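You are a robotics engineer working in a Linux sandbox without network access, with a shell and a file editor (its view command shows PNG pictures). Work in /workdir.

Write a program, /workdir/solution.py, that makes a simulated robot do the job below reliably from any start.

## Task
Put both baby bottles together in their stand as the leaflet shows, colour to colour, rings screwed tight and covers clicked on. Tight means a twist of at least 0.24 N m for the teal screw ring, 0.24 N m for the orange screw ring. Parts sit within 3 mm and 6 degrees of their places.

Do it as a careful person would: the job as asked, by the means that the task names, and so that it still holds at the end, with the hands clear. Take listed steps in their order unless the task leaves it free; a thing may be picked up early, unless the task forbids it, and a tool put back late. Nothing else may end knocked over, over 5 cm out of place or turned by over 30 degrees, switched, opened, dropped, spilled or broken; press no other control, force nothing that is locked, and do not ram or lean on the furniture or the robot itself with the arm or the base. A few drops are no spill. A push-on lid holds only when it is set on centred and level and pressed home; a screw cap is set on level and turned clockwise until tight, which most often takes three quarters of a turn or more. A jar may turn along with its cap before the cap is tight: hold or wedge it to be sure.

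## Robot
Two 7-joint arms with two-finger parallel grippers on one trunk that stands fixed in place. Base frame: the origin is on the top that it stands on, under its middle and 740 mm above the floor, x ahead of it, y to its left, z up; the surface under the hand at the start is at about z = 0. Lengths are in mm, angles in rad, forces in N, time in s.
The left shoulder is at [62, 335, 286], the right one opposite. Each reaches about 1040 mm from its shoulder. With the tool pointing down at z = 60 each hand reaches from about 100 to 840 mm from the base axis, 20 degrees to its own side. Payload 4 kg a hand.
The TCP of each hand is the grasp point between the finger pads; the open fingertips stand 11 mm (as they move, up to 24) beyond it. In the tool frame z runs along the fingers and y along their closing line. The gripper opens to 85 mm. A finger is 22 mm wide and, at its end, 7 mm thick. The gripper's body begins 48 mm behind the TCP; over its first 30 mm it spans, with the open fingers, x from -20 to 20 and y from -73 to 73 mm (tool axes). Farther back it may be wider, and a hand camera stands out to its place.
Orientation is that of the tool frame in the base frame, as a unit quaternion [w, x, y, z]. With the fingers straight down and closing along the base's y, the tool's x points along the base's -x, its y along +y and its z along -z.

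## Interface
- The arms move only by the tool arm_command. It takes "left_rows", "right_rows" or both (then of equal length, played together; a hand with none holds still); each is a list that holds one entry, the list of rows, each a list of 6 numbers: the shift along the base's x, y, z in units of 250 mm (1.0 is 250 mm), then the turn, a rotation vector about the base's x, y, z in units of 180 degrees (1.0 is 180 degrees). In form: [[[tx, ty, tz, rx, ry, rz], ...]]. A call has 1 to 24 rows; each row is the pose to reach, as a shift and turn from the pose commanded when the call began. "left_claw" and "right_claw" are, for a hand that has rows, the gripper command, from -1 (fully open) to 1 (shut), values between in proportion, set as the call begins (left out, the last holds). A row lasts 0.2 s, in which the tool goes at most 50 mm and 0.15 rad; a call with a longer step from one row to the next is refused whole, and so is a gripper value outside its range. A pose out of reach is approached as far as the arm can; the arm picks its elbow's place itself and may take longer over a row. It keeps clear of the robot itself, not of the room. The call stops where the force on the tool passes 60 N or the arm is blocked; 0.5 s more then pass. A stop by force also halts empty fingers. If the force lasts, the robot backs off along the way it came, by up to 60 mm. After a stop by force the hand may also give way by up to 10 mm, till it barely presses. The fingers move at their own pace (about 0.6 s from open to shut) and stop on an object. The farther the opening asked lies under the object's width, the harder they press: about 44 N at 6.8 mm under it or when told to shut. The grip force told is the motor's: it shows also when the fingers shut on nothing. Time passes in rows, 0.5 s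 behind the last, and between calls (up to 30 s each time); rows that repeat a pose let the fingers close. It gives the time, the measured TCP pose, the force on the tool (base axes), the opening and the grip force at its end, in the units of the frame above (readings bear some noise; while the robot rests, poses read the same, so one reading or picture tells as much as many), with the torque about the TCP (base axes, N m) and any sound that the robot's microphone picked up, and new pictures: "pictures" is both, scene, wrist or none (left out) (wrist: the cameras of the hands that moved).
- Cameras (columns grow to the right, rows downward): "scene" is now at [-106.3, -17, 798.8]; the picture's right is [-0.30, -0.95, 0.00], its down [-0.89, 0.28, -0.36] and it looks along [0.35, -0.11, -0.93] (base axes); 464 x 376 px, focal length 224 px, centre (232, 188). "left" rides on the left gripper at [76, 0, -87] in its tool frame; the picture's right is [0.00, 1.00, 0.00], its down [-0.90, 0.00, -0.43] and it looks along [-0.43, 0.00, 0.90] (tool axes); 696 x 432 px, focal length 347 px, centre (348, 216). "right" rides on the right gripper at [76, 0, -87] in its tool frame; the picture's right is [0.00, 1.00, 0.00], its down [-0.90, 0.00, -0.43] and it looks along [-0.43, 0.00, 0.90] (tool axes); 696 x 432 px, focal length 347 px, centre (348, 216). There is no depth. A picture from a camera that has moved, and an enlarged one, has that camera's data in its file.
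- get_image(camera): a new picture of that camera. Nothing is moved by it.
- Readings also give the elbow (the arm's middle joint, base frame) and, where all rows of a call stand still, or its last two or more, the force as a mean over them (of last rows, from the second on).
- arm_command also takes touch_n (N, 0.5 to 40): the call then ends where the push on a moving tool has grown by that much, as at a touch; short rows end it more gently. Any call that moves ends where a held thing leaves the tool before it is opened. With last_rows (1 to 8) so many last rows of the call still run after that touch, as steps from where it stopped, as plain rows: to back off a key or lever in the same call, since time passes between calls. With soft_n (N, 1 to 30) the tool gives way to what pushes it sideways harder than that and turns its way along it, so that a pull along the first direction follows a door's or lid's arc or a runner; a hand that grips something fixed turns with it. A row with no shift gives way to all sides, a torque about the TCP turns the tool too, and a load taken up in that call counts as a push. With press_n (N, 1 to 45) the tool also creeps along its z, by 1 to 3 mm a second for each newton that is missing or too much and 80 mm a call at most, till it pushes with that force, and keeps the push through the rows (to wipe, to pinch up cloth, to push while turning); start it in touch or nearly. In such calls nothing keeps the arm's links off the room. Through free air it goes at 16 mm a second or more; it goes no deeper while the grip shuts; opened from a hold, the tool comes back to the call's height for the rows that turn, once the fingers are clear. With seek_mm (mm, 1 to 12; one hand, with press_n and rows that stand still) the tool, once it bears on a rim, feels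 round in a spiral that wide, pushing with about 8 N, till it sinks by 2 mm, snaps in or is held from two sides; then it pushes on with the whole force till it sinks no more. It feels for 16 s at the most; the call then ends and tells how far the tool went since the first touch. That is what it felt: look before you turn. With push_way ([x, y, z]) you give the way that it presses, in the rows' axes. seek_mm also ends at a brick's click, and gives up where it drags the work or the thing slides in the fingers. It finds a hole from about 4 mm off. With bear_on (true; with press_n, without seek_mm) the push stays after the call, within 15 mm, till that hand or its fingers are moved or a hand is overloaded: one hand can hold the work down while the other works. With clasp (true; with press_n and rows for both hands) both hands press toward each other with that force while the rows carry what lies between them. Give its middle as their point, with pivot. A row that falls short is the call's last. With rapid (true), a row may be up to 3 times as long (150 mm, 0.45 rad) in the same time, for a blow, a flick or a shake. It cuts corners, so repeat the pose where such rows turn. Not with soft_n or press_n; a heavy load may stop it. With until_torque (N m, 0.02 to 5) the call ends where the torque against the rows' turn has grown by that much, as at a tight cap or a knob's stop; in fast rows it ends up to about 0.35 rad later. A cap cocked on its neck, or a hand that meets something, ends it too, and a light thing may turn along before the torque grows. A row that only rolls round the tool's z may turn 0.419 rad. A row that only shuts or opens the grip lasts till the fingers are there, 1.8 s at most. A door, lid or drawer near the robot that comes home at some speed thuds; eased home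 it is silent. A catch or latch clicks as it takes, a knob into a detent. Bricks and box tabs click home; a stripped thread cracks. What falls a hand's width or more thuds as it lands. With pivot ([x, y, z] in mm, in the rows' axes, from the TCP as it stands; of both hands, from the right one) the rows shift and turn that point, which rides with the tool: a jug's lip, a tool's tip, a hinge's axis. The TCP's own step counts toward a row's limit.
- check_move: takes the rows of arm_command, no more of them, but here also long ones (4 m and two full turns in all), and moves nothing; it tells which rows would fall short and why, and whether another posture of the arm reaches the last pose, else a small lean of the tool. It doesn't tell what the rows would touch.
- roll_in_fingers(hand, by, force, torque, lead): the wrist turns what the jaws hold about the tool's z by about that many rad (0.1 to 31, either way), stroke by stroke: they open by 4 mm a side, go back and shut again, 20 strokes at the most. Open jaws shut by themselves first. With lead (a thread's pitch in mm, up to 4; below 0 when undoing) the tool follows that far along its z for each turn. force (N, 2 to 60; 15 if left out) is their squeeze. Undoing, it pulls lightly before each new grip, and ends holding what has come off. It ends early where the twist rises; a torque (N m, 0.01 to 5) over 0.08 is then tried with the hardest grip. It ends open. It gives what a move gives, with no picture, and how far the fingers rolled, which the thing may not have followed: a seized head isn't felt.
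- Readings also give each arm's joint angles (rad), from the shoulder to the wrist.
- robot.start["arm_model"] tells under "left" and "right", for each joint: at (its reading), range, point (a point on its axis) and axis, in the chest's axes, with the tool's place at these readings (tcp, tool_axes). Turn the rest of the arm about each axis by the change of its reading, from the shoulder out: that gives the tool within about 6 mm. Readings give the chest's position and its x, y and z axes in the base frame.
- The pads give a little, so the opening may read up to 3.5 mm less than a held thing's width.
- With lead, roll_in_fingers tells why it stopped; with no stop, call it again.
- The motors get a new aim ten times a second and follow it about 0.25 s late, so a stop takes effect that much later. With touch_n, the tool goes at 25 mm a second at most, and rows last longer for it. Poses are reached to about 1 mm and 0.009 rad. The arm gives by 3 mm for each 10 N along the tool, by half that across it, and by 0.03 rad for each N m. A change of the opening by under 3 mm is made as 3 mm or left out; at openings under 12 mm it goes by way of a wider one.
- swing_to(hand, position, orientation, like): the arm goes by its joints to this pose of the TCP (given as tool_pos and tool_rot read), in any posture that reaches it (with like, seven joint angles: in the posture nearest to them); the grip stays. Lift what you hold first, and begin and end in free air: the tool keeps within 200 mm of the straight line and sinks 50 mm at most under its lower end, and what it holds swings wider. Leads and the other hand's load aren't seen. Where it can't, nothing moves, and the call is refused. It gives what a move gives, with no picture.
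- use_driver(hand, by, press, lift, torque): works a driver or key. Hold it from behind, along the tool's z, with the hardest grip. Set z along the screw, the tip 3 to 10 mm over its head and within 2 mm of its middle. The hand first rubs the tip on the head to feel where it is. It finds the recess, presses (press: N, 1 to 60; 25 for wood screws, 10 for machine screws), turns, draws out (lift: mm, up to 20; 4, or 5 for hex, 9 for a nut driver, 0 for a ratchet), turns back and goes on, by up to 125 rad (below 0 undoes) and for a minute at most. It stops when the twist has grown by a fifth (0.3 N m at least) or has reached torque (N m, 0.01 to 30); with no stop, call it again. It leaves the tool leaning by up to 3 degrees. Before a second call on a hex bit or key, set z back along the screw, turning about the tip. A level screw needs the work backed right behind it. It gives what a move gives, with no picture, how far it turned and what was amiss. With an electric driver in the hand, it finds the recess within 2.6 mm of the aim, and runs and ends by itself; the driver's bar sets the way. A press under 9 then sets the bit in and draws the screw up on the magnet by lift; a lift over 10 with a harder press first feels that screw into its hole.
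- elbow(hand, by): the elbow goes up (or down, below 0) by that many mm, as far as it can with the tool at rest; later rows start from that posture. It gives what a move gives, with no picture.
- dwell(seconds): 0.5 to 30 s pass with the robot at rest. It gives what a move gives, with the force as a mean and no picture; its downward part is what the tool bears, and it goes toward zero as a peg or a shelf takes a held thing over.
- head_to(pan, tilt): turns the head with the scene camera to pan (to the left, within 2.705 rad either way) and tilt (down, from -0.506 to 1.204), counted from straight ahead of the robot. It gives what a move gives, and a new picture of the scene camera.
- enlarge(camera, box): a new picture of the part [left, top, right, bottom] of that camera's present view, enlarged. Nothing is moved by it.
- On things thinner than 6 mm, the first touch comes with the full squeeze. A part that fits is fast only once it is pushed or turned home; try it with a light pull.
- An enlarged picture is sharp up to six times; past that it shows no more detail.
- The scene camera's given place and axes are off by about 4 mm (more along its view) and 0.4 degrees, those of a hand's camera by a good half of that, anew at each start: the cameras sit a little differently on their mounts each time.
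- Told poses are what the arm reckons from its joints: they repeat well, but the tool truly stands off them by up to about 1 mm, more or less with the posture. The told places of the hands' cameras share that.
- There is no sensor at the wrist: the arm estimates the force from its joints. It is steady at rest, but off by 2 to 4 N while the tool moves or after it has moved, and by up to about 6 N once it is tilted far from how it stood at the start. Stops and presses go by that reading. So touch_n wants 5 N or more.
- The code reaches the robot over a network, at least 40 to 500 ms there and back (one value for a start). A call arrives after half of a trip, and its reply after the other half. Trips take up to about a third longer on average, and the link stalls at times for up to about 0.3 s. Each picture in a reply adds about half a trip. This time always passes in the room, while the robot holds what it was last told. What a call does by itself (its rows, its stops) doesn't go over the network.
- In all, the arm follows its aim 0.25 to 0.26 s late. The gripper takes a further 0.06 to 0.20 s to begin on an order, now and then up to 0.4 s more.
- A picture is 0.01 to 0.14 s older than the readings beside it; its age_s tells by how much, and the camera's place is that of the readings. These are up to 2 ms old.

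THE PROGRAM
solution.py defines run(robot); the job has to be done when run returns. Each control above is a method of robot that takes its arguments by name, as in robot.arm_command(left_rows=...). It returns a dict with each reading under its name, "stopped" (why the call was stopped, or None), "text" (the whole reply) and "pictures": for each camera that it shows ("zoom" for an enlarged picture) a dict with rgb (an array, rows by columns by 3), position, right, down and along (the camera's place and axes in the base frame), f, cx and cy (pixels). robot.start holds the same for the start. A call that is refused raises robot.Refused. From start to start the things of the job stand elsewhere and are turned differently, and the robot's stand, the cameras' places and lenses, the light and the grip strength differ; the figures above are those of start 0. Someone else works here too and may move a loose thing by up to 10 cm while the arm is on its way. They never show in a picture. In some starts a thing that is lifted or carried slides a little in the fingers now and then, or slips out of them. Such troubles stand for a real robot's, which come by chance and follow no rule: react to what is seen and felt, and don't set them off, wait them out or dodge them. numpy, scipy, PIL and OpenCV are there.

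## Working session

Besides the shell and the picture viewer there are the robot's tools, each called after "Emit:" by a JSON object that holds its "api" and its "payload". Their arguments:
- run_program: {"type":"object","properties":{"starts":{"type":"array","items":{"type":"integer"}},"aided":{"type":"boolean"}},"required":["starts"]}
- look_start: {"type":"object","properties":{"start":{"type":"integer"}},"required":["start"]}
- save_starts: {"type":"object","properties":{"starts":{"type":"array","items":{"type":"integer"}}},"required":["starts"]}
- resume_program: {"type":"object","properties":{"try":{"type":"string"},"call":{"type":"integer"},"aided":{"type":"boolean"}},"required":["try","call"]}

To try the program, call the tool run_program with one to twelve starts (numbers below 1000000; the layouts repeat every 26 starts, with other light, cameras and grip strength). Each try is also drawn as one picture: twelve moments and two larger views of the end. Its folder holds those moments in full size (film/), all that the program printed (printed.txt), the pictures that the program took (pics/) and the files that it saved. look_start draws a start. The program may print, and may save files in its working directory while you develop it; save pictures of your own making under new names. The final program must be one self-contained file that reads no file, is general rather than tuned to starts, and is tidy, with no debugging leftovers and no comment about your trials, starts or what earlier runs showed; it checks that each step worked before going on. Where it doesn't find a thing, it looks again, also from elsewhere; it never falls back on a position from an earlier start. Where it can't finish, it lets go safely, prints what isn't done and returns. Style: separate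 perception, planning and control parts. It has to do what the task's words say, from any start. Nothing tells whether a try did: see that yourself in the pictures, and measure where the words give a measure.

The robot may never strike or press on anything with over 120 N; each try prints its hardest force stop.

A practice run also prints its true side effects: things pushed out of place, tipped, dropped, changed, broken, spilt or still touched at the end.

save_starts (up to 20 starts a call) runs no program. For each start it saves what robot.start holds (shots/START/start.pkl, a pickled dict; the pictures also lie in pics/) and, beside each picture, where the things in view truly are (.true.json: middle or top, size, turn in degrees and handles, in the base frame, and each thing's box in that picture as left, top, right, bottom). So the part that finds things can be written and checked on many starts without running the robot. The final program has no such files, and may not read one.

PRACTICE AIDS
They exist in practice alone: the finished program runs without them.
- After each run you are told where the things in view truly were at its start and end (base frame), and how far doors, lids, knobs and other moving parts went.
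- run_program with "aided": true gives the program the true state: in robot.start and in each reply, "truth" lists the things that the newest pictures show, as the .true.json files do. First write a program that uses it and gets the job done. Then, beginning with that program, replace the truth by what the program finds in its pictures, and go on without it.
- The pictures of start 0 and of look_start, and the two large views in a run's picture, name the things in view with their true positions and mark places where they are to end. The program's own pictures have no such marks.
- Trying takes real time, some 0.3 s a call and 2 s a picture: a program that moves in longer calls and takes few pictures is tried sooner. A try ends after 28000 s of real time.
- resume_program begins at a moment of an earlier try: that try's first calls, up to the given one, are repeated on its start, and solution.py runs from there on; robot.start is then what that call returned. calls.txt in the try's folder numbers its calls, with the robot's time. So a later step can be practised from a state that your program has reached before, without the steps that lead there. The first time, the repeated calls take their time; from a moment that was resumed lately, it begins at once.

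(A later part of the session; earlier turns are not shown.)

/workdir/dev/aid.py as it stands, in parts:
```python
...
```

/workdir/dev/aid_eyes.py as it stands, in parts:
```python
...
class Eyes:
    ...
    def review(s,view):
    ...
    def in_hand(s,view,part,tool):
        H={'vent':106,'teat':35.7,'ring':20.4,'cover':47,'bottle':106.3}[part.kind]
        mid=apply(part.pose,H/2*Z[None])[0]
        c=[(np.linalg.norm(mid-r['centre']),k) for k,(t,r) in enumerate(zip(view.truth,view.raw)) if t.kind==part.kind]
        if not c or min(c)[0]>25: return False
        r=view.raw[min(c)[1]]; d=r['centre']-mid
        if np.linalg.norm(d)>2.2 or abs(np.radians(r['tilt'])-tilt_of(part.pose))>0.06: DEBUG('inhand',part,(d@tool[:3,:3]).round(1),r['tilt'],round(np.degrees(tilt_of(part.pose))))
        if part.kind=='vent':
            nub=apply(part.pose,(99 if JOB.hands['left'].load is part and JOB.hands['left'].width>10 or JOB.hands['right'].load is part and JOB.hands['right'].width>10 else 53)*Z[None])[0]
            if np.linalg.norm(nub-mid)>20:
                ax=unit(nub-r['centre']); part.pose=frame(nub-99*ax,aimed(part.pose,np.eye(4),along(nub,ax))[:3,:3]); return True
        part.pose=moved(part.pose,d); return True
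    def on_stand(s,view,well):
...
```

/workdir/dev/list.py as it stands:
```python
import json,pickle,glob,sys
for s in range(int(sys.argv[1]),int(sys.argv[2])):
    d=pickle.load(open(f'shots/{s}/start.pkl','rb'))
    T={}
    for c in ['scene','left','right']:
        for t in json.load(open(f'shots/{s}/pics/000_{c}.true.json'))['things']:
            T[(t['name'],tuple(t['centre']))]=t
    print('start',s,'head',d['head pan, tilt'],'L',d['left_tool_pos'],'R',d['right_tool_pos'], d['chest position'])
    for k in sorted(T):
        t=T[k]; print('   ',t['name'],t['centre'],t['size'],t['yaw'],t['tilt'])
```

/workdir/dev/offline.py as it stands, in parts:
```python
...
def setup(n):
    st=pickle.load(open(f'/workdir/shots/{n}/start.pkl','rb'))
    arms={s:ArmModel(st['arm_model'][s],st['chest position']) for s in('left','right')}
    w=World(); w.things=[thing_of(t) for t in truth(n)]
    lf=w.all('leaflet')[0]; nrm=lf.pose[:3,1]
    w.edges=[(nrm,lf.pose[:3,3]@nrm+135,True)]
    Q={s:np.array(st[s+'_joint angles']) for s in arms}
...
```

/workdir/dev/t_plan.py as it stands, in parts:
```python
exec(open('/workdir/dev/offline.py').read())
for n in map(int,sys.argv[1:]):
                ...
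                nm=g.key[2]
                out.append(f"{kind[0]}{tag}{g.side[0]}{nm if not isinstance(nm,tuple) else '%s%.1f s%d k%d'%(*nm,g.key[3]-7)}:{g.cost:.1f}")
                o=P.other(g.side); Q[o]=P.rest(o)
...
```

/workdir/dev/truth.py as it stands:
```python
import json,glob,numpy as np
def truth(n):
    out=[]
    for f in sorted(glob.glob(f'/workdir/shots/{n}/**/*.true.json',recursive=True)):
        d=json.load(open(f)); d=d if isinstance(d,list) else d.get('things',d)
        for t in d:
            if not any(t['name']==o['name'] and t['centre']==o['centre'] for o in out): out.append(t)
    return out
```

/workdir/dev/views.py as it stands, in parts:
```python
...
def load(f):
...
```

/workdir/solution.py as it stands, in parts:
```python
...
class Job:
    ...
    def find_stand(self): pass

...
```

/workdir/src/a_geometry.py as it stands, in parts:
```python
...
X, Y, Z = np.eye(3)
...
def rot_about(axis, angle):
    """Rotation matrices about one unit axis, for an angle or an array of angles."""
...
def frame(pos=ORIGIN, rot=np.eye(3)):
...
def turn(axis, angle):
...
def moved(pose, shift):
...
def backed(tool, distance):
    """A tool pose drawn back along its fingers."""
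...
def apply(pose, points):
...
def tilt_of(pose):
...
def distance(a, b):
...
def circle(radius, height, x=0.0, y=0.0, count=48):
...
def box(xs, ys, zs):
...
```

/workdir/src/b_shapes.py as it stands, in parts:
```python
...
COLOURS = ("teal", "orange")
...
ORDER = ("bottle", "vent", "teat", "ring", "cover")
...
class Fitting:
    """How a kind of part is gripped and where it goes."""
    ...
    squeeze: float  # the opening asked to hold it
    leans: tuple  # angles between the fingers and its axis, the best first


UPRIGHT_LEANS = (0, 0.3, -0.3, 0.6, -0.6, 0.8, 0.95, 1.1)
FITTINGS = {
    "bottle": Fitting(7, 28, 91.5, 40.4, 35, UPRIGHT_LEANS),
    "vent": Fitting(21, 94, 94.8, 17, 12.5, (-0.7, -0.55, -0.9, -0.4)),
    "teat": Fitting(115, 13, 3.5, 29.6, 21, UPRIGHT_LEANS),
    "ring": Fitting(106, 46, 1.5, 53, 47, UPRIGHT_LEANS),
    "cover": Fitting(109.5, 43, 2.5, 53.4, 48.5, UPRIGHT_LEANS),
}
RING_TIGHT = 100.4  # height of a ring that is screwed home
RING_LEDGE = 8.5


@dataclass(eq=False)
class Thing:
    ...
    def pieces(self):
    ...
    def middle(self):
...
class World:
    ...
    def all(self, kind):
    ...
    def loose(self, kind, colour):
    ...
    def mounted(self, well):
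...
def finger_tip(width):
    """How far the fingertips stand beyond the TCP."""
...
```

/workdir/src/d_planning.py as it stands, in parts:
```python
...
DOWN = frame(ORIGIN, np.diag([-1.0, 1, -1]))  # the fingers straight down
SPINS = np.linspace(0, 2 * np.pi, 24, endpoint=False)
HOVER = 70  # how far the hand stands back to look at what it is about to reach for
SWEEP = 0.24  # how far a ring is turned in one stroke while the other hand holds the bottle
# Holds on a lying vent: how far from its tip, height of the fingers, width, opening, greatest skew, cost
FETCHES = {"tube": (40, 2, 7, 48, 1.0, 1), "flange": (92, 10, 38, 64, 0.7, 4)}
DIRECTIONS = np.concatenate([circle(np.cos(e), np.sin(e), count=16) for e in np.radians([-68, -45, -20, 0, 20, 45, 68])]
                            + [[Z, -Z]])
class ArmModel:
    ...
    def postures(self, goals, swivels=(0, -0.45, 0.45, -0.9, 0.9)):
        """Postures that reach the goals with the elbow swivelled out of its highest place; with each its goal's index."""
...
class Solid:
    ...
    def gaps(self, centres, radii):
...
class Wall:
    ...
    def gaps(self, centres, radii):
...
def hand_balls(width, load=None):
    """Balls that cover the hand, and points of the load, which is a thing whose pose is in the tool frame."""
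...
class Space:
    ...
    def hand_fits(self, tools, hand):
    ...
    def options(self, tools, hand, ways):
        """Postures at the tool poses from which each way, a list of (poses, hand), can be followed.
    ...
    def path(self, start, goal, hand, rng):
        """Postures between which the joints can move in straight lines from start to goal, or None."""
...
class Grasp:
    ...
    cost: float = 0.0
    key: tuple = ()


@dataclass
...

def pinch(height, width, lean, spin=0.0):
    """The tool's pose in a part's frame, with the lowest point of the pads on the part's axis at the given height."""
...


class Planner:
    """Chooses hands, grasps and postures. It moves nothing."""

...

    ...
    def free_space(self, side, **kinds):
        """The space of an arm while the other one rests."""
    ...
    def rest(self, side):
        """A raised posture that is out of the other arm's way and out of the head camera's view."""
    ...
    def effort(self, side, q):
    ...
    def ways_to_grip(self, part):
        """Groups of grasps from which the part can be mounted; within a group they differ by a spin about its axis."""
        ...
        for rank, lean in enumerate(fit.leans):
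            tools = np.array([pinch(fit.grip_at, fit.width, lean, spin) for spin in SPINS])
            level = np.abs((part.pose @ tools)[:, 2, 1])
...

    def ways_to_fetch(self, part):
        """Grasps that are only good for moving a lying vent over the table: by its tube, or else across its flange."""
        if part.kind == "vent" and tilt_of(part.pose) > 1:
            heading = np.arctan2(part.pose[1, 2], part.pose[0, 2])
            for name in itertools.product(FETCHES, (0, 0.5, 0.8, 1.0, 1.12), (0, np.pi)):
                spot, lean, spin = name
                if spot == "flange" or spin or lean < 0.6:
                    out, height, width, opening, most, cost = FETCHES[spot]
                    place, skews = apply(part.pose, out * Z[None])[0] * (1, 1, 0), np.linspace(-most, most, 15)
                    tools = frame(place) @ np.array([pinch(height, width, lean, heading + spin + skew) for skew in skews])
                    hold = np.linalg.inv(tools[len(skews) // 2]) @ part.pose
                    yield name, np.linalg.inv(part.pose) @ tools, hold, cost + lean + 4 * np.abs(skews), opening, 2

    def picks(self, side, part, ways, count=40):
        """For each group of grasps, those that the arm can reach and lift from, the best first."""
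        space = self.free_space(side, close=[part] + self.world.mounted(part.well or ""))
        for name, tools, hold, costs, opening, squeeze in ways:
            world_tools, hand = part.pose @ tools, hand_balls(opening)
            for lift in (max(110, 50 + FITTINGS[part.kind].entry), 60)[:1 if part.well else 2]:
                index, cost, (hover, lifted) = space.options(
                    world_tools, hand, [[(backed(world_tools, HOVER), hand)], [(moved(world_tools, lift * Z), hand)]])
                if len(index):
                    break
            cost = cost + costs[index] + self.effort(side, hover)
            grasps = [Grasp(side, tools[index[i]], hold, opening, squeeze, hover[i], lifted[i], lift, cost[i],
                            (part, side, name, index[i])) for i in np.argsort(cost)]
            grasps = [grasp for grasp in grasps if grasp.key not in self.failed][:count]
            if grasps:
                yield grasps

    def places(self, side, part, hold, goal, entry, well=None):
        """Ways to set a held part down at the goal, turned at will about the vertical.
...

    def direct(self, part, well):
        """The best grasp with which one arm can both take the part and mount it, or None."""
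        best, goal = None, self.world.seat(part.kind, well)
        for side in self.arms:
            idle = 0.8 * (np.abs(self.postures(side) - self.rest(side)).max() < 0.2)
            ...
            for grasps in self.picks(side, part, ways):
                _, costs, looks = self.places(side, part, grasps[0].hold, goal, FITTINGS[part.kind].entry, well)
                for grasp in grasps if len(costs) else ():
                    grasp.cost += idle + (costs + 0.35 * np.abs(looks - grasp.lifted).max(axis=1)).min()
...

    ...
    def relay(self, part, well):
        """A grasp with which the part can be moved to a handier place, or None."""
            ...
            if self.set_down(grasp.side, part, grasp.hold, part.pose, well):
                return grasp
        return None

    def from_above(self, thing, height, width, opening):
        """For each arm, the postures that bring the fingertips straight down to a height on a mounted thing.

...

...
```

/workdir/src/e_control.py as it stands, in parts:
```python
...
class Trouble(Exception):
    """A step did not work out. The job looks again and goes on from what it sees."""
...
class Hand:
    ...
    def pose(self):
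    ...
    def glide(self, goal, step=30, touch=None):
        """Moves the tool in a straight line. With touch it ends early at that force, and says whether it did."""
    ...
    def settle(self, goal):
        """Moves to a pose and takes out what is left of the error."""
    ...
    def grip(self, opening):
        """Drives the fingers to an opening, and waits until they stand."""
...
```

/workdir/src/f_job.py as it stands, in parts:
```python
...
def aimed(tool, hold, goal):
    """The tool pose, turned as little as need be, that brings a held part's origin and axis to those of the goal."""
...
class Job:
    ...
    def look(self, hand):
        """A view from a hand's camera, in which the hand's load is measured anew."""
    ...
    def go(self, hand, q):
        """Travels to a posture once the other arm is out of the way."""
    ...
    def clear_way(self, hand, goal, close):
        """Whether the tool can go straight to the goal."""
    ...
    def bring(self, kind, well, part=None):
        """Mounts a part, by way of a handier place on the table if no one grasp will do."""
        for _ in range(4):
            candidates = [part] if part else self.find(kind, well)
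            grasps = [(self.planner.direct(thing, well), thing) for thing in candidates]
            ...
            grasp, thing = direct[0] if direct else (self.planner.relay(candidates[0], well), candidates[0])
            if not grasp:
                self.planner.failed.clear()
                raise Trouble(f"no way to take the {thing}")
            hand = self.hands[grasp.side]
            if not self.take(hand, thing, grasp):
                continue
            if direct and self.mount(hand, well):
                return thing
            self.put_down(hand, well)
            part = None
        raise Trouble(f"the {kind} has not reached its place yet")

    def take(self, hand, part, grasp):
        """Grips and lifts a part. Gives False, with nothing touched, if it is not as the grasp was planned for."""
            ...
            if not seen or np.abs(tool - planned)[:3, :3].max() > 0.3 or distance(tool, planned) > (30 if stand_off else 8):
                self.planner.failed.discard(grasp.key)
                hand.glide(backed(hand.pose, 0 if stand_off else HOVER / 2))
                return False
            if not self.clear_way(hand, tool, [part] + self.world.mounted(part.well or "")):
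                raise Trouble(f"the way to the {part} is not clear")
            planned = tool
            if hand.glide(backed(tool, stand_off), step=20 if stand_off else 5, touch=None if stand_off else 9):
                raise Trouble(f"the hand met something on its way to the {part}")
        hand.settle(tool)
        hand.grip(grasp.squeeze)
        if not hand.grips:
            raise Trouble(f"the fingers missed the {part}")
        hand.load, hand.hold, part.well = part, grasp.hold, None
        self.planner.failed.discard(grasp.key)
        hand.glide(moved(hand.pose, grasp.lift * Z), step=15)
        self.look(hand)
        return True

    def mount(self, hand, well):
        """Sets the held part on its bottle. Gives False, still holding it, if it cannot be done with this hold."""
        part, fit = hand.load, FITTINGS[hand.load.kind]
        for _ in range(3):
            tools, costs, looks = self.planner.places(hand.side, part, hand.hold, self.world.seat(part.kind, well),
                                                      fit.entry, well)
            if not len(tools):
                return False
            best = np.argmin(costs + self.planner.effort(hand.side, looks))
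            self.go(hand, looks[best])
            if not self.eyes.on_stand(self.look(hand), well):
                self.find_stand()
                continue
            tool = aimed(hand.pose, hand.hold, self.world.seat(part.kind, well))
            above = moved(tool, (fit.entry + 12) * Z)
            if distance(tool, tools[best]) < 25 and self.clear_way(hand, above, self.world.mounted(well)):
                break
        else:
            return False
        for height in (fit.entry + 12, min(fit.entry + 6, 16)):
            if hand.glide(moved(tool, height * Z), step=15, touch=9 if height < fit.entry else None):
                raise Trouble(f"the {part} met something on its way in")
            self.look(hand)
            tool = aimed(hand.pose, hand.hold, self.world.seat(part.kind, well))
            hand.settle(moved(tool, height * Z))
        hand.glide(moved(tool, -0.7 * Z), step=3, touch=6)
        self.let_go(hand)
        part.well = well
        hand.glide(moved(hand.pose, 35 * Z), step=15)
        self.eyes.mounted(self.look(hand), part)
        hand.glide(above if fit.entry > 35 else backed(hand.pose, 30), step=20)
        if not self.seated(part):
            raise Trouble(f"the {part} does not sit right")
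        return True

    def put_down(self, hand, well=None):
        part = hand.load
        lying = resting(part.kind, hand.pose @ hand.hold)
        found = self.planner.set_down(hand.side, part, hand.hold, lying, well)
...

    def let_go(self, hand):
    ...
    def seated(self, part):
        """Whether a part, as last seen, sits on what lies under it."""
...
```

View /workdir/view/v.png

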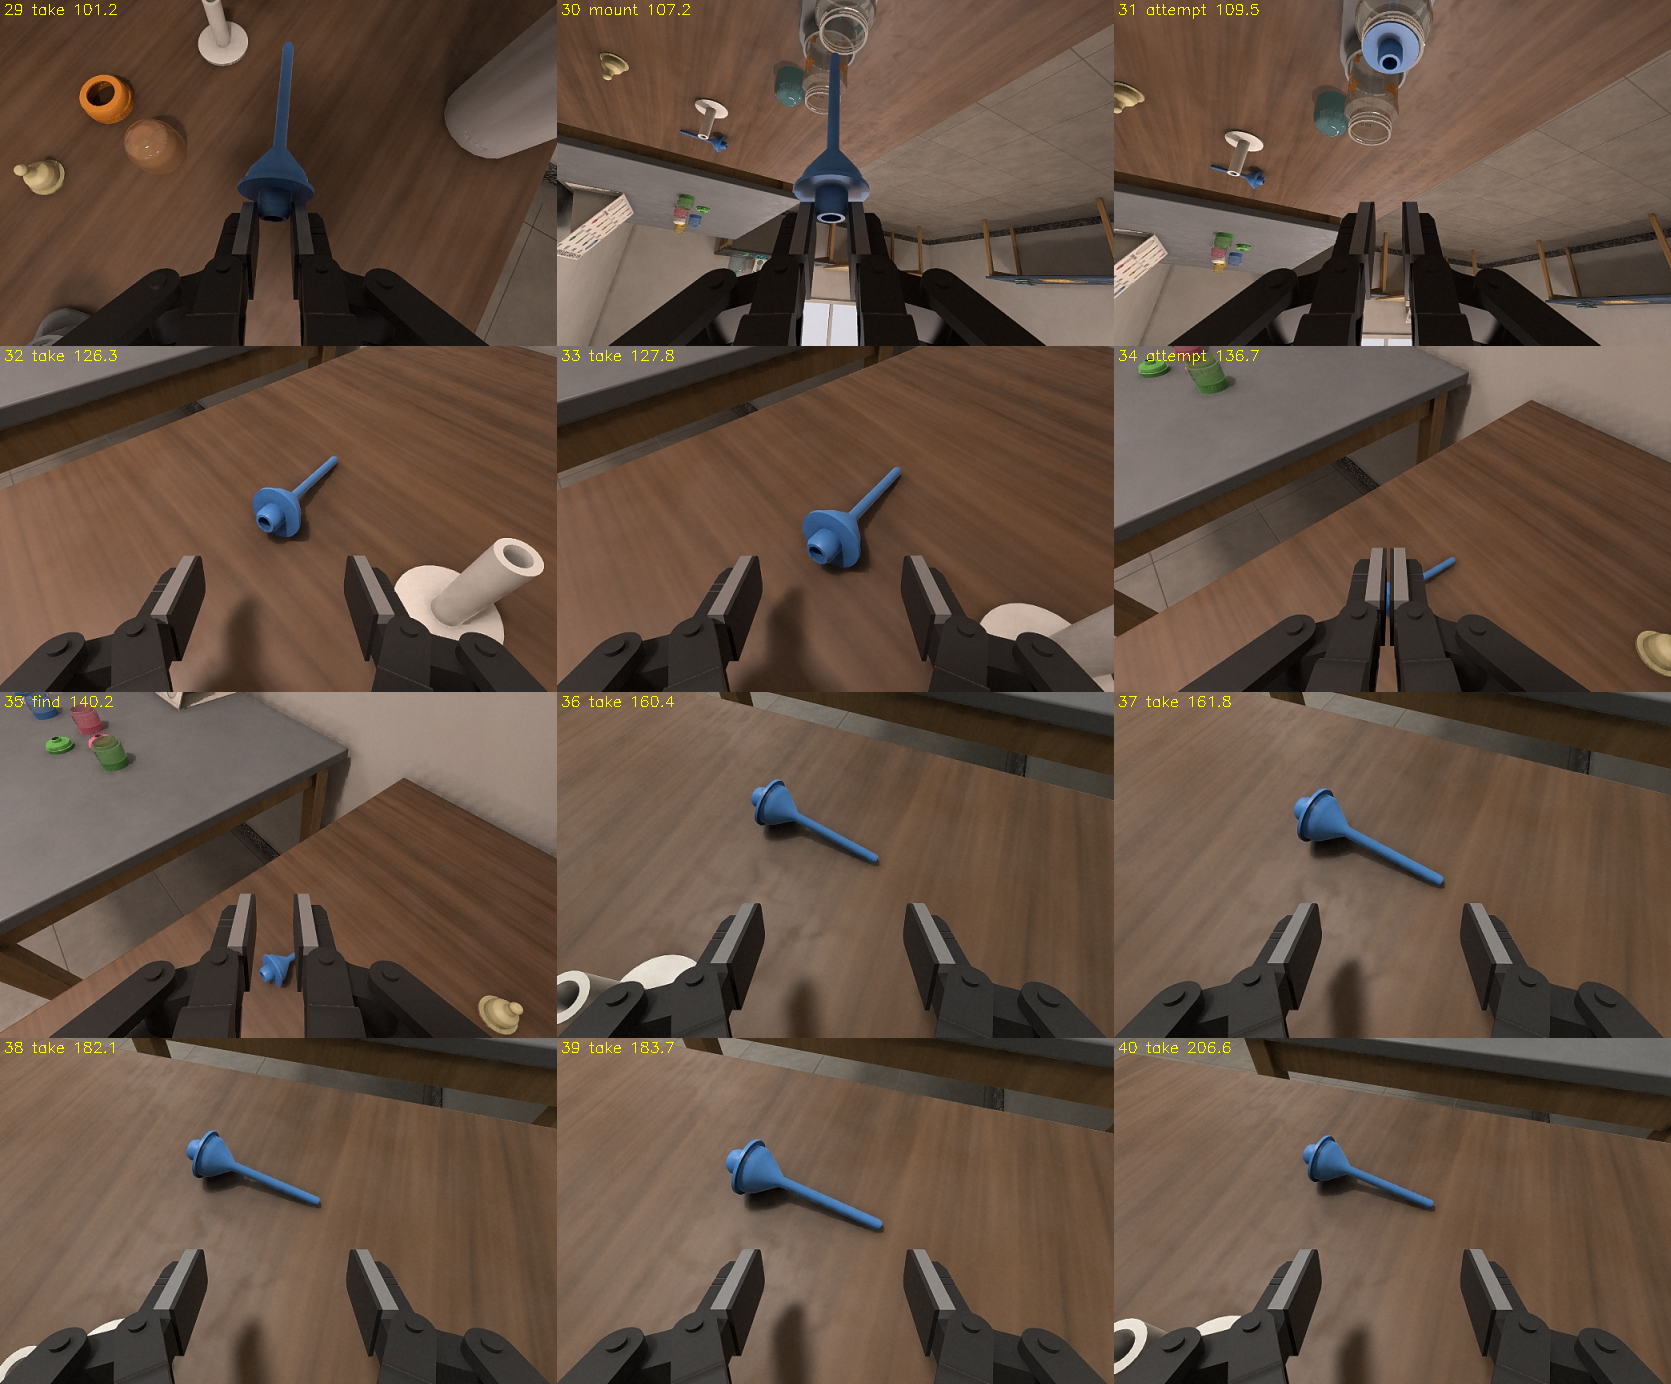

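```bash
cd /workdir
python3 - <<'EOF'
p='/workdir/src/b_shapes.py'; s=open(p).read()
s=s.replace('''    leans: tuple  # angles between the fingers and its axis, the best first
''','''    leans: tuple  # angles between the fingers and its axis, the best first
    depth: float = 5  # how far inside the pads' edges its axis runs
''')
s=s.replace('Fitting(21, 94, 94.8, 17, 12.5, (-0.7, -0.55, -0.9, -0.4))','Fitting(21, 94, 79.5, 38.4, 33, (-0.7, -0.9, -0.5, -1.1, 1.2, 1.4, -0.3), 10)')
s=s.replace('RING_LEDGE = 8.5\n','RING_LEDGE = 8.5\nRIM = 113.3  # height of a bottle\'s rim in the stand\n')
open(p,'w').write(s)

p='/workdir/src/d_planning.py'; s=open(p).read()
i=s.index('def pinch('); j=s.index('class Planner')
s=s[:i]+'''def pinch(height, width, lean, spin=0.0, depth=5):
    """The tool's pose in a part's frame, with the lowest point of the pads at the given height."""
    corner = (11 - depth) * np.clip(-lean / 0.45, -1, 1)
    drop = depth * np.cos(lean) + (11 - abs(corner)) * abs(np.sin(lean))
    return frame((height + drop) * Z) @ turn(Z, spin) @ turn(Y, lean) @ DOWN @ frame([-corner, 0, depth - finger_tip(width)])


def release_pose(seat, kind, hold):
    """Where a held part is let go: on its seat, but for a vent as far above it as keeps the fingers off the rim."""
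    tips = apply(seat @ np.linalg.inv(hold), box((-11, 11), (0,), (finger_tip(FITTINGS[kind].width),)))
    return moved(seat, max(0, RIM + 1.5 - tips[:, 2].min()) * Z) if kind == "vent" else seat


'''+s[j:]
s=s.replace('pinch(fit.grip_at, fit.width, lean, spin) for spin in SPINS','pinch(fit.grip_at, fit.width, lean, spin, fit.depth) for spin in SPINS')
i=s.index('    def ways_to_fetch(self'); j=s.index('    def picks(self')
s=s[:i]+'''    def ways_to_fetch(self, part):
        """Grasps of a lying vent by its tube, which the closing fingers swing into line. They are only good for moving
        it over the table."""
        if part.kind == "vent" and tilt_of(part.pose) > 1:
            skews = np.linspace(-1, 1, 15)
            for lean, spin in [(0, 0), (0.5, 0)] + [(lean, np.pi) for lean in (0, 0.5, 0.8, 1.0, 1.12)]:
                tools = self.astride(part, 40, 2, 7, lean, spin + skews)
                hold = np.linalg.inv(part.pose @ tools[len(skews) // 2]) @ part.pose
                yield (lean, spin), tools, hold, 1 + lean + 4 * np.abs(skews), 48, 2

    def astride(self, part, out, height, width, lean, skews):
        """Tool poses in a lying vent's frame, at a distance out from its tip and skewed to it about the vertical."""
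        heading = np.arctan2(part.pose[1, 2], part.pose[0, 2])
        place = apply(part.pose, out * Z[None])[0] * (1, 1, 0)
        return np.linalg.inv(part.pose) @ frame(place) @ [pinch(height, width, lean, heading + skew) for skew in skews]

    def shove(self, part):
        """For a lying vent that no grasp reaches: a move of the open hand that rolls its head round its tip, or None."""
        skews = np.array([-0.8, -0.6, -0.4, 0.4, 0.6, 0.8])
        ways = [(("shove", lean), self.astride(part, 92, 10, 38, lean, skews), None, lean + np.abs(skews), 58, None)
                for lean in (0.8, 1.0, 1.12) if part.kind == "vent" and tilt_of(part.pose) > 1]
        grasps = [grasp for side in self.arms for group in self.picks(side, part, ways) for grasp in group]
        for grasp in sorted(grasps, key=lambda grasp: grasp.cost):
            tool, head = part.pose @ grasp.tool, 92 * part.pose[:3, 2] * (1, 1, 0)
            shift = rot_about(Z, 0.8 * skews[grasp.key[3]]) @ head - head
            grasp.shove = shift + 9 * np.sign(shift @ tool[:3, 1]) * tool[:3, 1]
            if self.free_space(grasp.side, absent=[part]).hand_fits(moved(tool, grasp.shove)[None], hand_balls(58))[0]:
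                return grasp
        return None

'''+s[j:]
s=s.replace('''    key: tuple = ()
''','''    key: tuple = ()
    shove: np.ndarray = None  # a shift of the open hand that takes the place of the grip
''')
i=s.index('# Holds on a lying vent'); j=s.index('DIRECTIONS = np.conc')
s=s[:i]+s[j:]
s=s.replace('''        best, goal = None, self.world.seat(part.kind, well)
''','''        best, seat = None, self.world.seat(part.kind, well)
''').replace('''                _, costs, looks = self.places(side, part, grasps[0].hold, goal, FITTINGS[part.kind].entry, well)
''','''                _, costs, looks = self.mountings(side, part, grasps[0].hold, well)
''').replace('''        best, seat = None, self.world.seat(part.kind, well)
''','''        best = None
''').replace('''    def direct(self, part, well):''','''    def mountings(self, side, part, hold, well):
        seat = self.world.seat(part.kind, well)
        goal = release_pose(seat, part.kind, hold)
        return self.places(side, part, hold, goal, FITTINGS[part.kind].entry - distance(goal, seat), well)

    def direct(self, part, well):''')
s=s.replace('''                return grasp
        return None

    def from_above''','''                return grasp
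        return self.shove(part)

    def from_above''')
s=s.replace('''        if part.kind''','''        if part.kind''')
open(p,'w').write(s)

p='/workdir/src/f_job.py'; s=open(p).read()
s=s.replace('''                self.planner.failed.discard(grasp.key)
                hand.glide(backed(hand.pose, 0 if stand_off else HOVER / 2))
                return False
''','''                self.planner.failed.discard(grasp.key)
                if not seen and stand_off:
                    self.world.things.remove(part)
                hand.glide(backed(hand.pose, 0 if stand_off else HOVER / 2))
                return False
''')
s=s.replace('''        hand.settle(tool)
        hand.grip(grasp.squeeze)
''','''        hand.settle(tool)
        if grasp.shove is not None:
            hand.glide(moved(tool, grasp.shove), step=3, touch=9)
            hand.glide(backed(hand.pose, HOVER), step=15)
            self.eyes.review(self.look(hand))
            return False
        hand.grip(grasp.squeeze)
''')
s=s.replace('''            if not self.take(hand, thing, grasp):
                continue
            if direct and self.mount(hand, well):
                return thing
            self.put_down(hand, well)
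            part = None
''','''            if self.take(hand, thing, grasp):
                if direct and self.mount(hand, well):
                    return thing
                self.put_down(hand, well)
            part = None
''')
i=s.index('    def mount(self'); j=s.index('    def put_down(self')
s=s[:i]+'''    def mount(self, hand, well):
        """Sets the held part on its bottle. Gives False, still holding it, if it cannot be done with this hold."""
        part, entry = hand.load, FITTINGS[hand.load.kind].entry

        def aim(height):
            """The tool pose that holds the part so high over its seat, or no lower than where it is let go."""
            seat = self.world.seat(part.kind, well)
            lowest = distance(release_pose(seat, part.kind, hand.hold), seat)
            return aimed(hand.pose, hand.hold, moved(seat, max(height, lowest) * Z))

        for _ in range(3):
            tools, costs, looks = self.planner.mountings(hand.side, part, hand.hold, well)
            if not len(tools):
                return False
            best = np.argmin(costs + self.planner.effort(hand.side, looks))
            self.go(hand, looks[best])
            if not self.eyes.on_stand(self.look(hand), well):
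                self.find_stand()
            elif distance(aim(0), tools[best]) < 25 and self.clear_way(hand, aim(entry + 12), self.world.mounted(well)):
                break
        else:
            return False
        for height in (entry + 12, min(entry + 6, 24)):
            if hand.glide(aim(height), step=15, touch=9 if height < entry else None):
                raise Trouble(f"the {part} met something on its way in")
            self.eyes.on_stand(self.look(hand), well)
            hand.settle(aim(height))
        hand.glide(moved(aim(0), -0.7 * Z), step=3, touch=6)
        self.let_go(hand)
        part.well, part.pose = well, self.world.seat(part.kind, well)
        hand.glide(moved(hand.pose, 35 * Z), step=15)
        self.eyes.mounted(self.look(hand), part)
        hand.glide(moved(hand.pose, 25 * Z), step=20)
        if not self.seated(part):
            raise Trouble(f"the {part} does not sit right")
        return True

'''+s[j:]
s=s.replace('part.well, part.pose = well, self.world.seat(part.kind, well)','part.pose, part.well = self.world.seat(part.kind, well), well')
open(p,'w').write(s)
p='/workdir/dev/aid_eyes.py'; s=open(p).read()
i=s.index("        if part.kind=='vent':\n            nub"); j=s.index("        part.pose=moved(part.pose,d); return True")
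s=s[:i]+s[j:]
open(p,'w').write(s)
EOF
sed -i "s/'%s%.1f s%d k%d'%(\*nm,g.key\[3\]-7)/str(nm)+str(g.key[3])/" dev/t_plan.py
python3 - <<'EOF'
p='/workdir/dev/offline.py'; s=open(p).read()
s=s.replace("    lf=w.all('leaflet')[0]","""    if len(w.all('holder'))==1:
        h=w.all('holder')[0].pose[:3,3]; x={240:960,140:860,960:240,860:140}.get(int(h[0]))
        if x: w.things.append(Thing('holder',frame([x,h[1],0])))
    lf=w.all('leaflet')[0]""")
open(p,'w').write(s)
EOF
export OMP_NUM_THREADS=1; python3 dev/t_plan.py $(seq 0 12) > /tmp/a.txt & python3 dev/t_plan.py $(seq 13 25) > /tmp/b.txt; wait; cat /tmp/a.txt /tmp/b.txt | cut -c1-150
```

```text
0 11s bl0:1.5/3 bl0:0.5/1 vRr(0, 0)7:1.4/3 vent missing tl0.3:3.2/2 tl0:1.7/1 rl0.3:1.3/1 rl0.3:1.4/2 cl0:1.6/3 cl0:1.9/2
1 10s br0:1.4/2 br0.6:2.1/1 vr-0.9:3.4/2 vl-0.7:3.4/2 tl0:1.7/2 tl0:1.5/2 rl0:0.6/2 rl0.6:2.2/2 cr0:2.1/2 cr0:1.3/2
2 20s br0:1.9/2 br0.6:2.6/3 vr-0.9:3.2/2 vr1.4:6.4/2 tr0:1.8/2 tr0:1.5/2 rr0.3:2.2/2 rr0.6:3.9/2 cr0:1.5/2 cr0.3:1.9/2
3 15s br0:2.1/2 br0:0.5/1 vr-0.7:1.5/1 vr-0.7:1.5/1 tr0.3:2.5/1 tr0.3:3.0/2 rr0.3:1.7/1 rr0.95:4.5/1 cr0.3:2.0/2 cr0:1.2/1
4 20s br0:1.7/2 br0:0.6/1 vr-0.7:2.4/3 vRr(0.5, 3.141592653589793)7:2.3/2 tr0:1.8/2 tr0.3:2.0/1 rr-0.3:2.1/2 rr0.6:3.7/2 cr0.3:2.9/2 cr0:1.3/2
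5 12s bl0:1.7/3 bl0.3:1.4/2 vl-0.7:1.9/2 vr1.4:6.1/2 tr0:1.5/1 tr0.3:2.0/1 rr0:0.8/1 rr0.3:1.4/2 cr0:1.8/1 cr0:1.3/1
6 12s bl0:1.6/2 bl0:0.8/1 vRl(0.8, 3.141592653589793)7:2.7/1 vl-0.7:1.8/2 tr0:2.4/2 tr0.3:2.5/1 rl0:1.7/2 rl0:0.5/2 cl0.3:1.8/2 cl0.3:2.3/2
7 9s bl0.3:2.8/1 bl0:0.8/1 vl-0.5:4.7/3 vl-0.9:3.3/4 tl0:1.8/2 tl0:1.5/1 rl0:0.6/1 rl0:0.6/1 cl0.3:1.8/2 cl0.3:2.1/1
8 10s br0.3:2.3/1 br0.3:1.2/1 vent FAIL [996. -25.] vl-0.7:2.4/2 tr0.3:3.1/1 tl0:2.4/2 rl0:0.5/1 rl0:0.7/1 cl0:1.4/2 cl0.3:2.0/2
9 8s bl0.6:3.9/1 bl0:0.7/1 vl-0.9:2.9/2 vr-0.7:2.3/2 tr0.3:2.3/2 tl0:2.7/2 rl0.3:1.3/2 rl0.3:1.5/2 cl0.3:1.9/2 cl0:1.7/2
10 10s br0:1.8/2 br0.3:1.2/1 vr-0.9:2.0/1 vr-0.7:1.7/2 tr0:1.5/1 tr0.3:2.2/1 rr0:0.6/1 rr0.3:1.2/1 cl0.3:2.7/2 cl0.3:1.7/2
11 11s br0.3:2.0/2 bl0.3:2.2/1 vr-0.7:2.5/2 vRl(0.5, 3.141592653589793)7:1.9/1 tl0.3:2.3/3 tl0:1.9/1 rl0.3:1.3/1 rr0:1.6/2 cr0.3:1.9/2 cr0.8:3.8/2
12 11s br0:1.5/2 br0.3:1.3/1 vr-1.1:3.4/1 vRl(1.12, 3.141592653589793)13:7.8/1 tl0.3:2.3/2 tl0.3:1.9/1 rl0.3:1.1/2 rl0.6:2.2/2 cr0:2.1/2 cr0:1.4/1
13 16s bl0.3:2.1/2 bl0:0.6/1 vl-1.1:2.8/1 vl-1.1:3.5/1 tl0.3:2.1/2 tl-0.3:2.7/1 rl0.6:2.1/2 rl0.3:1.7/2 cl0.3:1.8/1 cl0.6:3.2/2
14 13s br0:1.5/2 br0.3:1.7/1 vr-0.7:2.3/2 vr-0.9:2.8/4 tr0.3:2.4/2 tr0:1.7/2 rr0:1.0/2 rr0.3:1.5/2 cr0:1.5/2 cr0.3:2.3/2
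15 21s br0:1.7/2 br0:0.9/1 vl-0.7:3.0/4 vl1.2:7.2/2 tr0:2.5/2 tr0.6:3.4/2 rr0.3:1.7/1 rr0:1.4/2 cr0:1.4/2 cr0:2.0/1
16 13s br0:1.6/2 br0:0.5/1 vr-1.1:4.7/3 vr-0.9:2.5/2 tr0:1.6/1 tr0:1.4/1 rr0:1.1/2 rr0.3:1.7/2 cr0:1.6/1 cr0.3:1.8/2
17 10s br0:1.7/2 br0:0.6/1 vl-0.7:3.4/2 vr-0.9:3.3/2 tl0.3:3.0/2 tr0:2.4/2 rr0:0.6/2 rr0.3:1.2/2 cr0:1.0/1 cr0.3:1.7/1
18 11s bl0.3:2.1/2 bl0:0.6/1 vr-0.9:4.2/2 vr1.2:4.2/2 tr0:1.8/2 tr0:1.7/2 rr0.3:1.9/2 rr0.3:1.8/2 cr0:1.1/1 cr0.6:3.0/1
19 10s bl0.3:2.2/2 bl0:0.6/1 vl-0.9:2.3/1 vr-0.7:2.6/2 tl0:2.4/2 tl0:1.6/2 rl0.6:2.2/1 rl0:0.9/2 cl0.3:1.9/2 cl0.6:4.6/3
20 11s bl0:1.4/2 bl0:0.9/1 vr1.4:6.0/2 vl-0.7:2.4/2 tl0:1.5/1 tl0:1.8/2 rl0:1.3/2 rl0:1.2/1 cover FAIL [974. -34.] cr0.3:2.8/2
21 12s bl0:1.5/2 bl-0.3:2.2/1 vl-1.1:3.4/2 vl-0.7:2.6/3 tl0.3:2.4/2 tr0.3:2.8/2 rl0:1.8/2 rr0:1.6/2 cl0:2.3/2 cr0:2.3/2
22 9s bl0:1.8/2 bl0.3:1.3/1 vl1.2:3.8/1 vr1.4:5.5/2 tr0:1.9/2 tr0.8:6.1/3 rr0:0.8/2 rr0.3:1.1/2 cr0:1.8/2 cr0.3:1.9/2
23 8s bl0:1.6/2 bl0.8:3.9/1 vl-0.7:1.9/2 vent missing tl0:1.6/2 tl0:1.3/1 rl0:0.6/2 rl0:0.8/2 cl0.3:2.1/2 cl0.3:2.2/2
24 13s bl0:1.6/2 bl0:0.5/1 vl-0.7:1.5/1 vr1.2:4.9/2 tr0.3:2.1/3 tr0:1.9/2 rr0:1.2/2 rr0.3:1.1/3 cl0.3:2.7/2 cl0.3:2.0/2
25 15s bl0:1.9/2 bl0.6:3.6/3 vl-0.7:2.1/3 vl1.2:3.9/3 tl0.3:2.5/2 tl0:2.0/1 rl0.3:1.8/2 rl0:1.0/2 cl0:2.2/3 cl0:1.3/1
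```

```bash
cd /workdir; python3 dev/list.py 20 21; python3 - <<'EOF'
import sys; sys.path.insert(0,'/workdir/dev')
from truth import truth
for n in range(26): print(n,[t['centre'][:2] for t in truth(n) if 'holder' in t['name']],[ (t['centre'][:2],t['yaw']) for t in truth(n) if 'leaflet' in t['name']],[(t['name'][:12],t['centre'][:2]) for t in truth(n) if t['centre'][0]>880 and 'holder' not in t['name']])
EOF
cat > dev/t.py <<'EOF'
exec(open('/workdir/dev/offline.py').read())
st,arms,w,Q,P=setup(8)
for s in arms: Q[s]=P.rest(s)
for col in COLOURS:
    b=w.loose('bottle',col)[0]; b.pose=w.seat('bottle',col); b.well=col
part=w.all('vent')[0]
side='left'; sp=P.free_space(side,close=[part]); A=arms[side]
skews=np.array([0.3,0.4,0.5,0.6,0.7,0.8,0.9,1.0])*1
for sg in (1,-1):
  for lean in (0.8,0.9,1.0,1.12):
    T=part.pose@P.astride(part,92,10,38,lean,sg*skews); hand=hand_balls(58)
    d=np.linalg.norm(T[:,:3,3]-A.hand*T[:,:3,2]-A.shoulder,axis=1)
    print(sg,lean,d.round(),sp.hand_fits(T,hand)*1,np.unique(sp.options(T,hand,[[(backed(T,70),hand)],[(moved(T,60*Z),hand)]])[0]))
EOF
OMP_NUM_THREADS=1 python3 dev/t.py
```

```text
start 20 head [-0.01, 1.0] L [472.7, 267.1, 305.7] R [433.6, -153.6, 283.9] [0.1, -0.0, 285.9]
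    bottle leaflet [454.0, -277.0, 133.0] [420.0, 193.0, 265.0] 173.0 0
    bottle stand [412.0, 206.0, 17.0] [180.0, 84.0, 34.0] 115.0 0
    bottle teat [169.0, -160.0, 18.0] [38.0, 38.0, 36.0] -3.0 0
    bottle teat [451.0, -49.0, 18.0] [38.0, 38.0, 36.0] -130.0 0
    orange bottle cover [110.0, 173.0, 24.0] [54.0, 54.0, 47.0] 60.0 0
    orange screw ring [367.0, 38.0, 10.0] [53.0, 53.0, 20.0] -72.0 0
    orange star bottle [592.0, 186.0, 53.0] [54.0, 54.0, 106.0] 43.0 0
    teal bottle cover [974.0, -34.0, 24.0] [54.0, 54.0, 47.0] 131.0 0
    teal screw ring [707.0, 77.0, 10.0] [53.0, 53.0, 20.0] -168.0 0
    teal star bottle [467.0, 32.0, 53.0] [54.0, 54.0, 106.0] -110.0 0
    tube holder [140.0, 25.0, 33.0] [60.0, 60.0, 66.0] 90.0 0
    vent tube [246.0, -72.0, 12.0] [38.0, 38.0, 106.0] 105.0 80
    vent tube [648.0, -67.0, 12.0] [38.0, 38.0, 106.0] 119.0 80
0 [[275.0, 160.0]] [([539.0, -225.0], -93.0)] []
1 [[240.0, -25.0]] [([533.0, 291.0], 0.0)] []
2 [[140.0, -25.0]] [([600.0, 200.0], 1.0)] [('orange star ', [888.0, -208.0])]
3 [[240.0, -25.0]] [([721.0, 231.0], 3.0)] [('orange screw', [1001.0, -168.0])]
4 [[240.0, -25.0]] [([678.0, 289.0], -2.0)] []
5 [[140.0, -25.0]] [([573.0, 275.0], 2.0)] []
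6 [] [([602.0, -275.0], -174.0)] [('vent tube', [900.0, -75.0])]
7 [[140.0, 25.0]] [([475.0, -303.0], -177.0)] [('vent tube', [997.0, 84.0])]
8 [[140.0, 25.0]] [([492.0, -283.0], -171.0)] [('vent tube', [982.0, 25.0])]
9 [[240.0, 25.0]] [([704.0, -252.0], -175.0)] []
10 [[240.0, -25.0]] [([484.0, 292.0], 2.0)] []
11 [[240.0, -25.0]] [([699.0, 302.0], 2.0)] [('orange bottl', [939.0, -221.0])]
12 [[240.0, -25.0]] [([662.0, 253.0], -9.0)] [('vent tube', [926.0, -132.0])]
13 [[240.0, 25.0]] [([584.0, -290.0], -173.0)] []
14 [[240.0, -25.0]] [([584.0, 292.0], -3.0)] []
15 [[325.0, 310.0], [325.0, -410.0]] [([623.0, -60.0], -83.0)] []
16 [[240.0, -25.0]] [([471.0, 257.0], 14.0)] []
17 [[190.0, -25.0]] [([521.0, 251.0], -7.0)] []
18 [[190.0, -25.0]] [([573.0, 278.0], 1.0)] []
19 [[240.0, 25.0]] [([499.0, -254.0], 172.0)] []
20 [[140.0, 25.0]] [([454.0, -277.0], 173.0)] [('teal bottle ', [974.0, -34.0])]
21 [[590.0, 414.0], [81.0, -95.0]] [([558.0, -16.0], -129.0)] []
22 [[140.0, -25.0]] [([454.0, 269.0], -1.0)] [('bottle teat', [951.0, -36.0])]
23 [[325.0, 210.0], [325.0, -510.0]] [([639.0, -200.0], -90.0)] []
24 [[140.0, 25.0]] [([584.0, -251.0], 177.0)] []
25 [[325.0, -310.0], [325.0, 410.0]] [([596.0, 104.0], -92.0)] []
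1 0.8 [790. 773. 758. 745. 734. 727. 722. 720.] [1 1 1 1 1 1 1 1] [5 6 7]
1 0.9 [778. 759. 742. 727. 716. 707. 702. 700.] [1 1 1 1 1 1 1 1] [3 4 5 6 7]
1 1.0 [769. 748. 729. 714. 701. 691. 686. 683.] [1 1 1 1 1 1 0 0] [2 3 4 5]
1 1.12 [762. 739. 719. 702. 688. 678. 671. 669.] [1 1 1 1 1 1 0 0] [2 3 4 5]
-1 0.8 [ 918.  941.  964.  986. 1008. 1029. 1049. 1068.] [1 1 1 1 1 1 1 1] []
-1 0.9 [ 919.  944.  969.  993. 1017. 1040. 1062. 1083.] [1 1 1 1 1 1 1 1] []
-1 1.0 [ 921.  948.  975. 1001. 1027. 1051. 1074. 1096.] [1 1 1 1 1 1 1 1] []
-1 1.12 [ 926.  955.  983. 1011. 1038. 1064. 1088. 1112.] [1 1 1 1 1 1 1 1] []
```

```bash
cd /workdir; cat > dev/t.py <<'EOF'
exec(open('/workdir/dev/offline.py').read())
st,arms,w,Q,P=setup(20)
for s in arms: Q[s]=P.rest(s)
for kind in ORDER[:4]:
  for col in COLOURS:
    b=w.loose(kind,col)[0]; b.pose=w.seat(kind,col); b.well=col
part=w.loose('cover','teal')[0]
names=['table']+['mast']*4+['wall']+[str(t) for t in w.things for p in t.pieces()]+['other']*30
print(w.edges)
for side in arms:
  sp=P.free_space(side,close=[part]); A=arms[side]
  for lean in (0.8,0.95,1.1,1.2):
    T=part.pose@np.array([pinch(2.5,53.4,lean,s) for s in np.linspace(0,2*np.pi,72,endpoint=False)]); hand=hand_balls(73)
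    i,q=A.postures(T)
    if len(i):
        g=sp.gaps(q,hand)-sp.need; g[:,0]+=20
        out={}
        for k,gg in zip(i,g):
            if k not in out or gg.min()>out[k][0]: out[k]=(round(gg.min()),names[gg.argmin()])
        print(side,lean,{int(k):v for k,v in out.items()})
st,arms,w,Q,P=setup(8)
for s in arms: Q[s]=P.rest(s)
for col in COLOURS:
    b=w.loose('bottle',col)[0]; b.pose=w.seat('bottle',col); b.well=col
part=w.all('vent')[0]; p0=part.pose.copy()
for ang in (0.2,0.3,0.4,0.5,0.6,0.8,1.0,-0.4,-0.6,-0.8,-1.0):
    part.pose=frame(p0[:3,3],rot_about(Z,ang)@p0[:3,:3])
    g=P.direct(part,'teal'); 
    P.shove=lambda p:None
    r=g or P.relay(part,'teal')
    print(ang,part.middle().round(),bool(g),r and (r.side,r.key[2:],r.cost))
EOF
OMP_NUM_THREADS=1 python3 dev/t.py
```

```text
[(array([-0.12186934, -0.99254615,  0.        ]), np.float64(354.60660209870923), True)]
left 0.95 {30: (-21, 'holder'), 31: (-21, 'holder'), 32: (-11, 'holder'), 33: (-5, 'holder')}
left 1.1 {28: (-16, 'holder'), 29: (-22, 'holder'), 30: (-26, 'holder'), 31: (-26, 'holder'), 32: (-22, 'holder'), 33: (-15, 'holder'), 34: (-8, 'holder'), 35: (0, 'holder')}
left 1.2 {28: (-18, 'holder'), 29: (-27, 'holder'), 30: (-34, 'holder'), 31: (-34, 'holder'), 32: (-28, 'holder'), 33: (-19, 'holder'), 34: (-10, 'holder'), 35: (-1, 'holder'), 36: (2, 'holder')}
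right 0.95 {36: (-27, 'leaflet'), 37: (-24, 'leaflet'), 38: (-21, 'leaflet'), 39: (-16, 'leaflet'), 40: (-15, 'leaflet'), 41: (-16, 'leaflet'), 42: (-18, 'leaflet'), 43: (-28, 'leaflet'), 44: (-50, 'leaflet')}
right 1.1 {34: (-32, 'leaflet'), 35: (-19, 'leaflet'), 36: (-15, 'leaflet'), 37: (-15, 'leaflet'), 38: (-17, 'leaflet'), 39: (-15, 'leaflet'), 40: (-14, 'leaflet'), 41: (-14, 'leaflet'), 42: (-15, 'leaflet'), 43: (-21, 'leaflet'), 44: (-39, 'leaflet'), 45: (-59, 'leaflet')}
right 1.2 {34: (-26, 'leaflet'), 35: (-15, 'leaflet'), 36: (-12, 'leaflet'), 37: (-13, 'leaflet'), 38: (-16, 'leaflet'), 39: (-20, 'leaflet'), 40: (-20, 'leaflet'), 41: (-18, 'leaflet'), 42: (-19, 'leaflet'), 43: (-28, 'leaflet'), 44: (-44, 'leaflet'), 45: (-62, 'leaflet')}
0.2 [959.  46.  17.] False None
0.3 [953.  42.  17.] False None
0.4 [946.  37.  17.] True ('left', (-0.3, np.int64(0)), np.float64(7.485112921982162))
0.5 [940.  32.  17.] False None
0.6 [935.  26.  17.] False None
0.8 [926.  13.  17.] False None
1.0 [920.  -2.  17.] False None
-0.4 [1006.   54.   17.] False None
-0.6 [1022.   51.   17.] False None
-0.8 [1036.   44.   17.] False None
-1.0 [1049.   35.   17.] False None
```

```bash
cd /workdir; python3 - <<'EOF'
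p='/workdir/src/b_shapes.py'; s=open(p).read()
s=s.replace('''53.4, 48.5, UPRIGHT_LEANS),
''','''53.4, 48.5, UPRIGHT_LEANS),
    "holder": Fitting(0, 0, 30, 16, 11, UPRIGHT_LEANS),
''')
open(p,'w').write(s)
p='/workdir/src/d_planning.py'; s=open(p).read()
s=s.replace('''lean + np.abs(skews), 58, None)''','''lean + np.abs(skews), 58, 58)''')
s=s.replace('''    shove: np.ndarray = None  # a shift of the open hand that takes the place of the grip
''','''    shove: np.ndarray = None  # a shift over the table that takes the place of the lift
''')
s=s.replace('''    def from_above(self''','''    def slide(self, thing, shift):
        """A grasp with which an upright thing is slid over the table by the shift, or None."""
        ways = list(self.ways_to_grip(thing))
        for grasp in sorted((group[0] for side in self.arms for group in self.picks(side, thing, ways)), key=lambda g: g.cost):
            space, tool = self.free_space(grasp.side, absent=[thing]), (thing.pose @ grasp.tool)[None]
            hand = hand_balls(grasp.opening, Thing(thing.kind, np.linalg.inv(moved(tool[0], -Z)) @ thing.pose))
            if len(space.options(tool, hand, [[(moved(tool, shift), hand), (backed(moved(tool, shift), HOVER), hand)]])[0]):
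                return replace(grasp, shove=shift + 0.5 * Z)
        return None

    def make_room(self, part, well):
        """A neighbour that keeps the hands from a part, with a grasp that slides it aside a little; or None."""
        def takeable():
            return self.direct(part, well) or self.relay(part, well)

        others = [thing for thing in self.world.things
                  if thing is not part and thing.kind in FITTINGS and not thing.well and tilt_of(thing.pose) < 0.1]
        for thing in sorted(others, key=lambda thing: distance(thing.pose, part.pose))[:3]:
            home, shifts = thing.pose, circle(40, 0, count=8)
            thing.pose = moved(home, 2000 * Z)
            grasp = takeable()
            if grasp:
                way = (part.pose @ grasp.tool)[:3, 2]
                off_line = np.abs(np.cross(home[:3, 3] + shifts - part.middle(), way)[:, 2])
            for shift in shifts[np.argsort(-off_line)[:5]] if grasp else ():
                thing.pose = moved(home, shift)
                good, thing.pose = takeable(), home
                slide = good and self.slide(thing, shift)
                if slide:
                    return slide, thing
            thing.pose = home
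        return None

    def from_above(self''')
open(p,'w').write(s)

p='/workdir/src/f_job.py'; s=open(p).read()
s=s.replace('''            hand.glide(moved(tool, grasp.shove), step=3, touch=9)
            hand.glide(backed(hand.pose, HOVER), step=15)
''','''            hand.grip(grasp.squeeze)
            hand.glide(moved(tool, grasp.shove), step=4, touch=9)
            hand.grip(grasp.opening)
            part.pose = moved(part.pose, (hand.pose - tool)[:3, 3] * (1, 1, 0))
            hand.glide(backed(hand.pose, HOVER), step=15)
''')
s=s.replace('''        for _ in range(4):
            candidates =''','''        for _ in range(6):
            candidates =''')
s=s.replace('''            if not grasp:
                self.planner.failed.clear()
''','''            if not grasp and not self.planner.failed:
                grasp, thing = self.planner.make_room(thing, well) or (None, thing)
            if not grasp:
                self.planner.failed.clear()
''')
open(p,'w').write(s)
EOF
cat > dev/t.py <<'EOF'
exec(open('/workdir/dev/offline.py').read())
for n,kind,k in ((8,'vent',1),(20,'cover',4)):
    st,arms,w,Q,P=setup(n)
    for s in arms: Q[s]=P.rest(s)
    for kd in ORDER[:k]:
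      for col in COLOURS:
        b=w.loose(kd,col)[0]; b.pose=w.seat(kd,col); b.well=col
    part=w.loose(kind,'teal')[0]; t0=time.time()
    r=P.make_room(part,'teal'); print(n,r and (r[1],r[0].side,r[0].key[2:],r[0].shove),time.time()-t0)
    if r:
        r[1].pose=moved(r[1].pose,r[0].shove*(1,1,0)); g=P.direct(part,'teal') or P.relay(part,'teal'); print(g.side,g.key[2:],g.shove,g.cost)
        if g.shove is not None:
          p0=part.pose.copy()
          for ang in (0.3,0.4,0.5,0.6,0.7,0.8):
            part.pose=frame(p0[:3,3],rot_about(Z,ang)@p0[:3,:3]); g=P.direct(part,'teal') or P.relay(part,'teal'); print(ang,g and g.key[2:])
EOF
OMP_NUM_THREADS=1 python3 dev/t.py
```

```text
8 (Thing(kind='holder', pose=array([[  1.,   0.,   0., 860.],
       [  0.,   1.,   0.,  25.],
       [  0.,   0.,   1.,   0.],
       [  0.,   0.,   0.,   1.]]), colour=None, well=None), 'left', (0.6, np.int64(9)), array([-28.28427125, -28.28427125,   0.5       ])) 2.944457769393921
left (('shove', 1.12), np.int64(4)) [-4.31349419e+01 -2.83064488e+01  2.74469897e-17] 2.6305008204054934
0.3 (('shove', 0.8), np.int64(4))
0.4 (-0.3, np.int64(0))
0.5 (-0.5, np.int64(0))
0.6 (-0.5, np.int64(0))
0.7 (('shove', 1.12), np.int64(2))
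0.8 (('shove', 1.0), np.int64(2))
20 (Thing(kind='holder', pose=array([[  1.,   0.,   0., 860.],
       [  0.,   1.,   0.,  25.],
       [  0.,   0.,   1.,   0.],
       [  0.,   0.,   0.,   1.]]), colour=None, well=None), 'left', (0.6, np.int64(9)), array([-28.28427125,  28.28427125,   0.5       ])) 4.053845405578613
left (1.1, np.int64(11)) None 7.926554175028638
```

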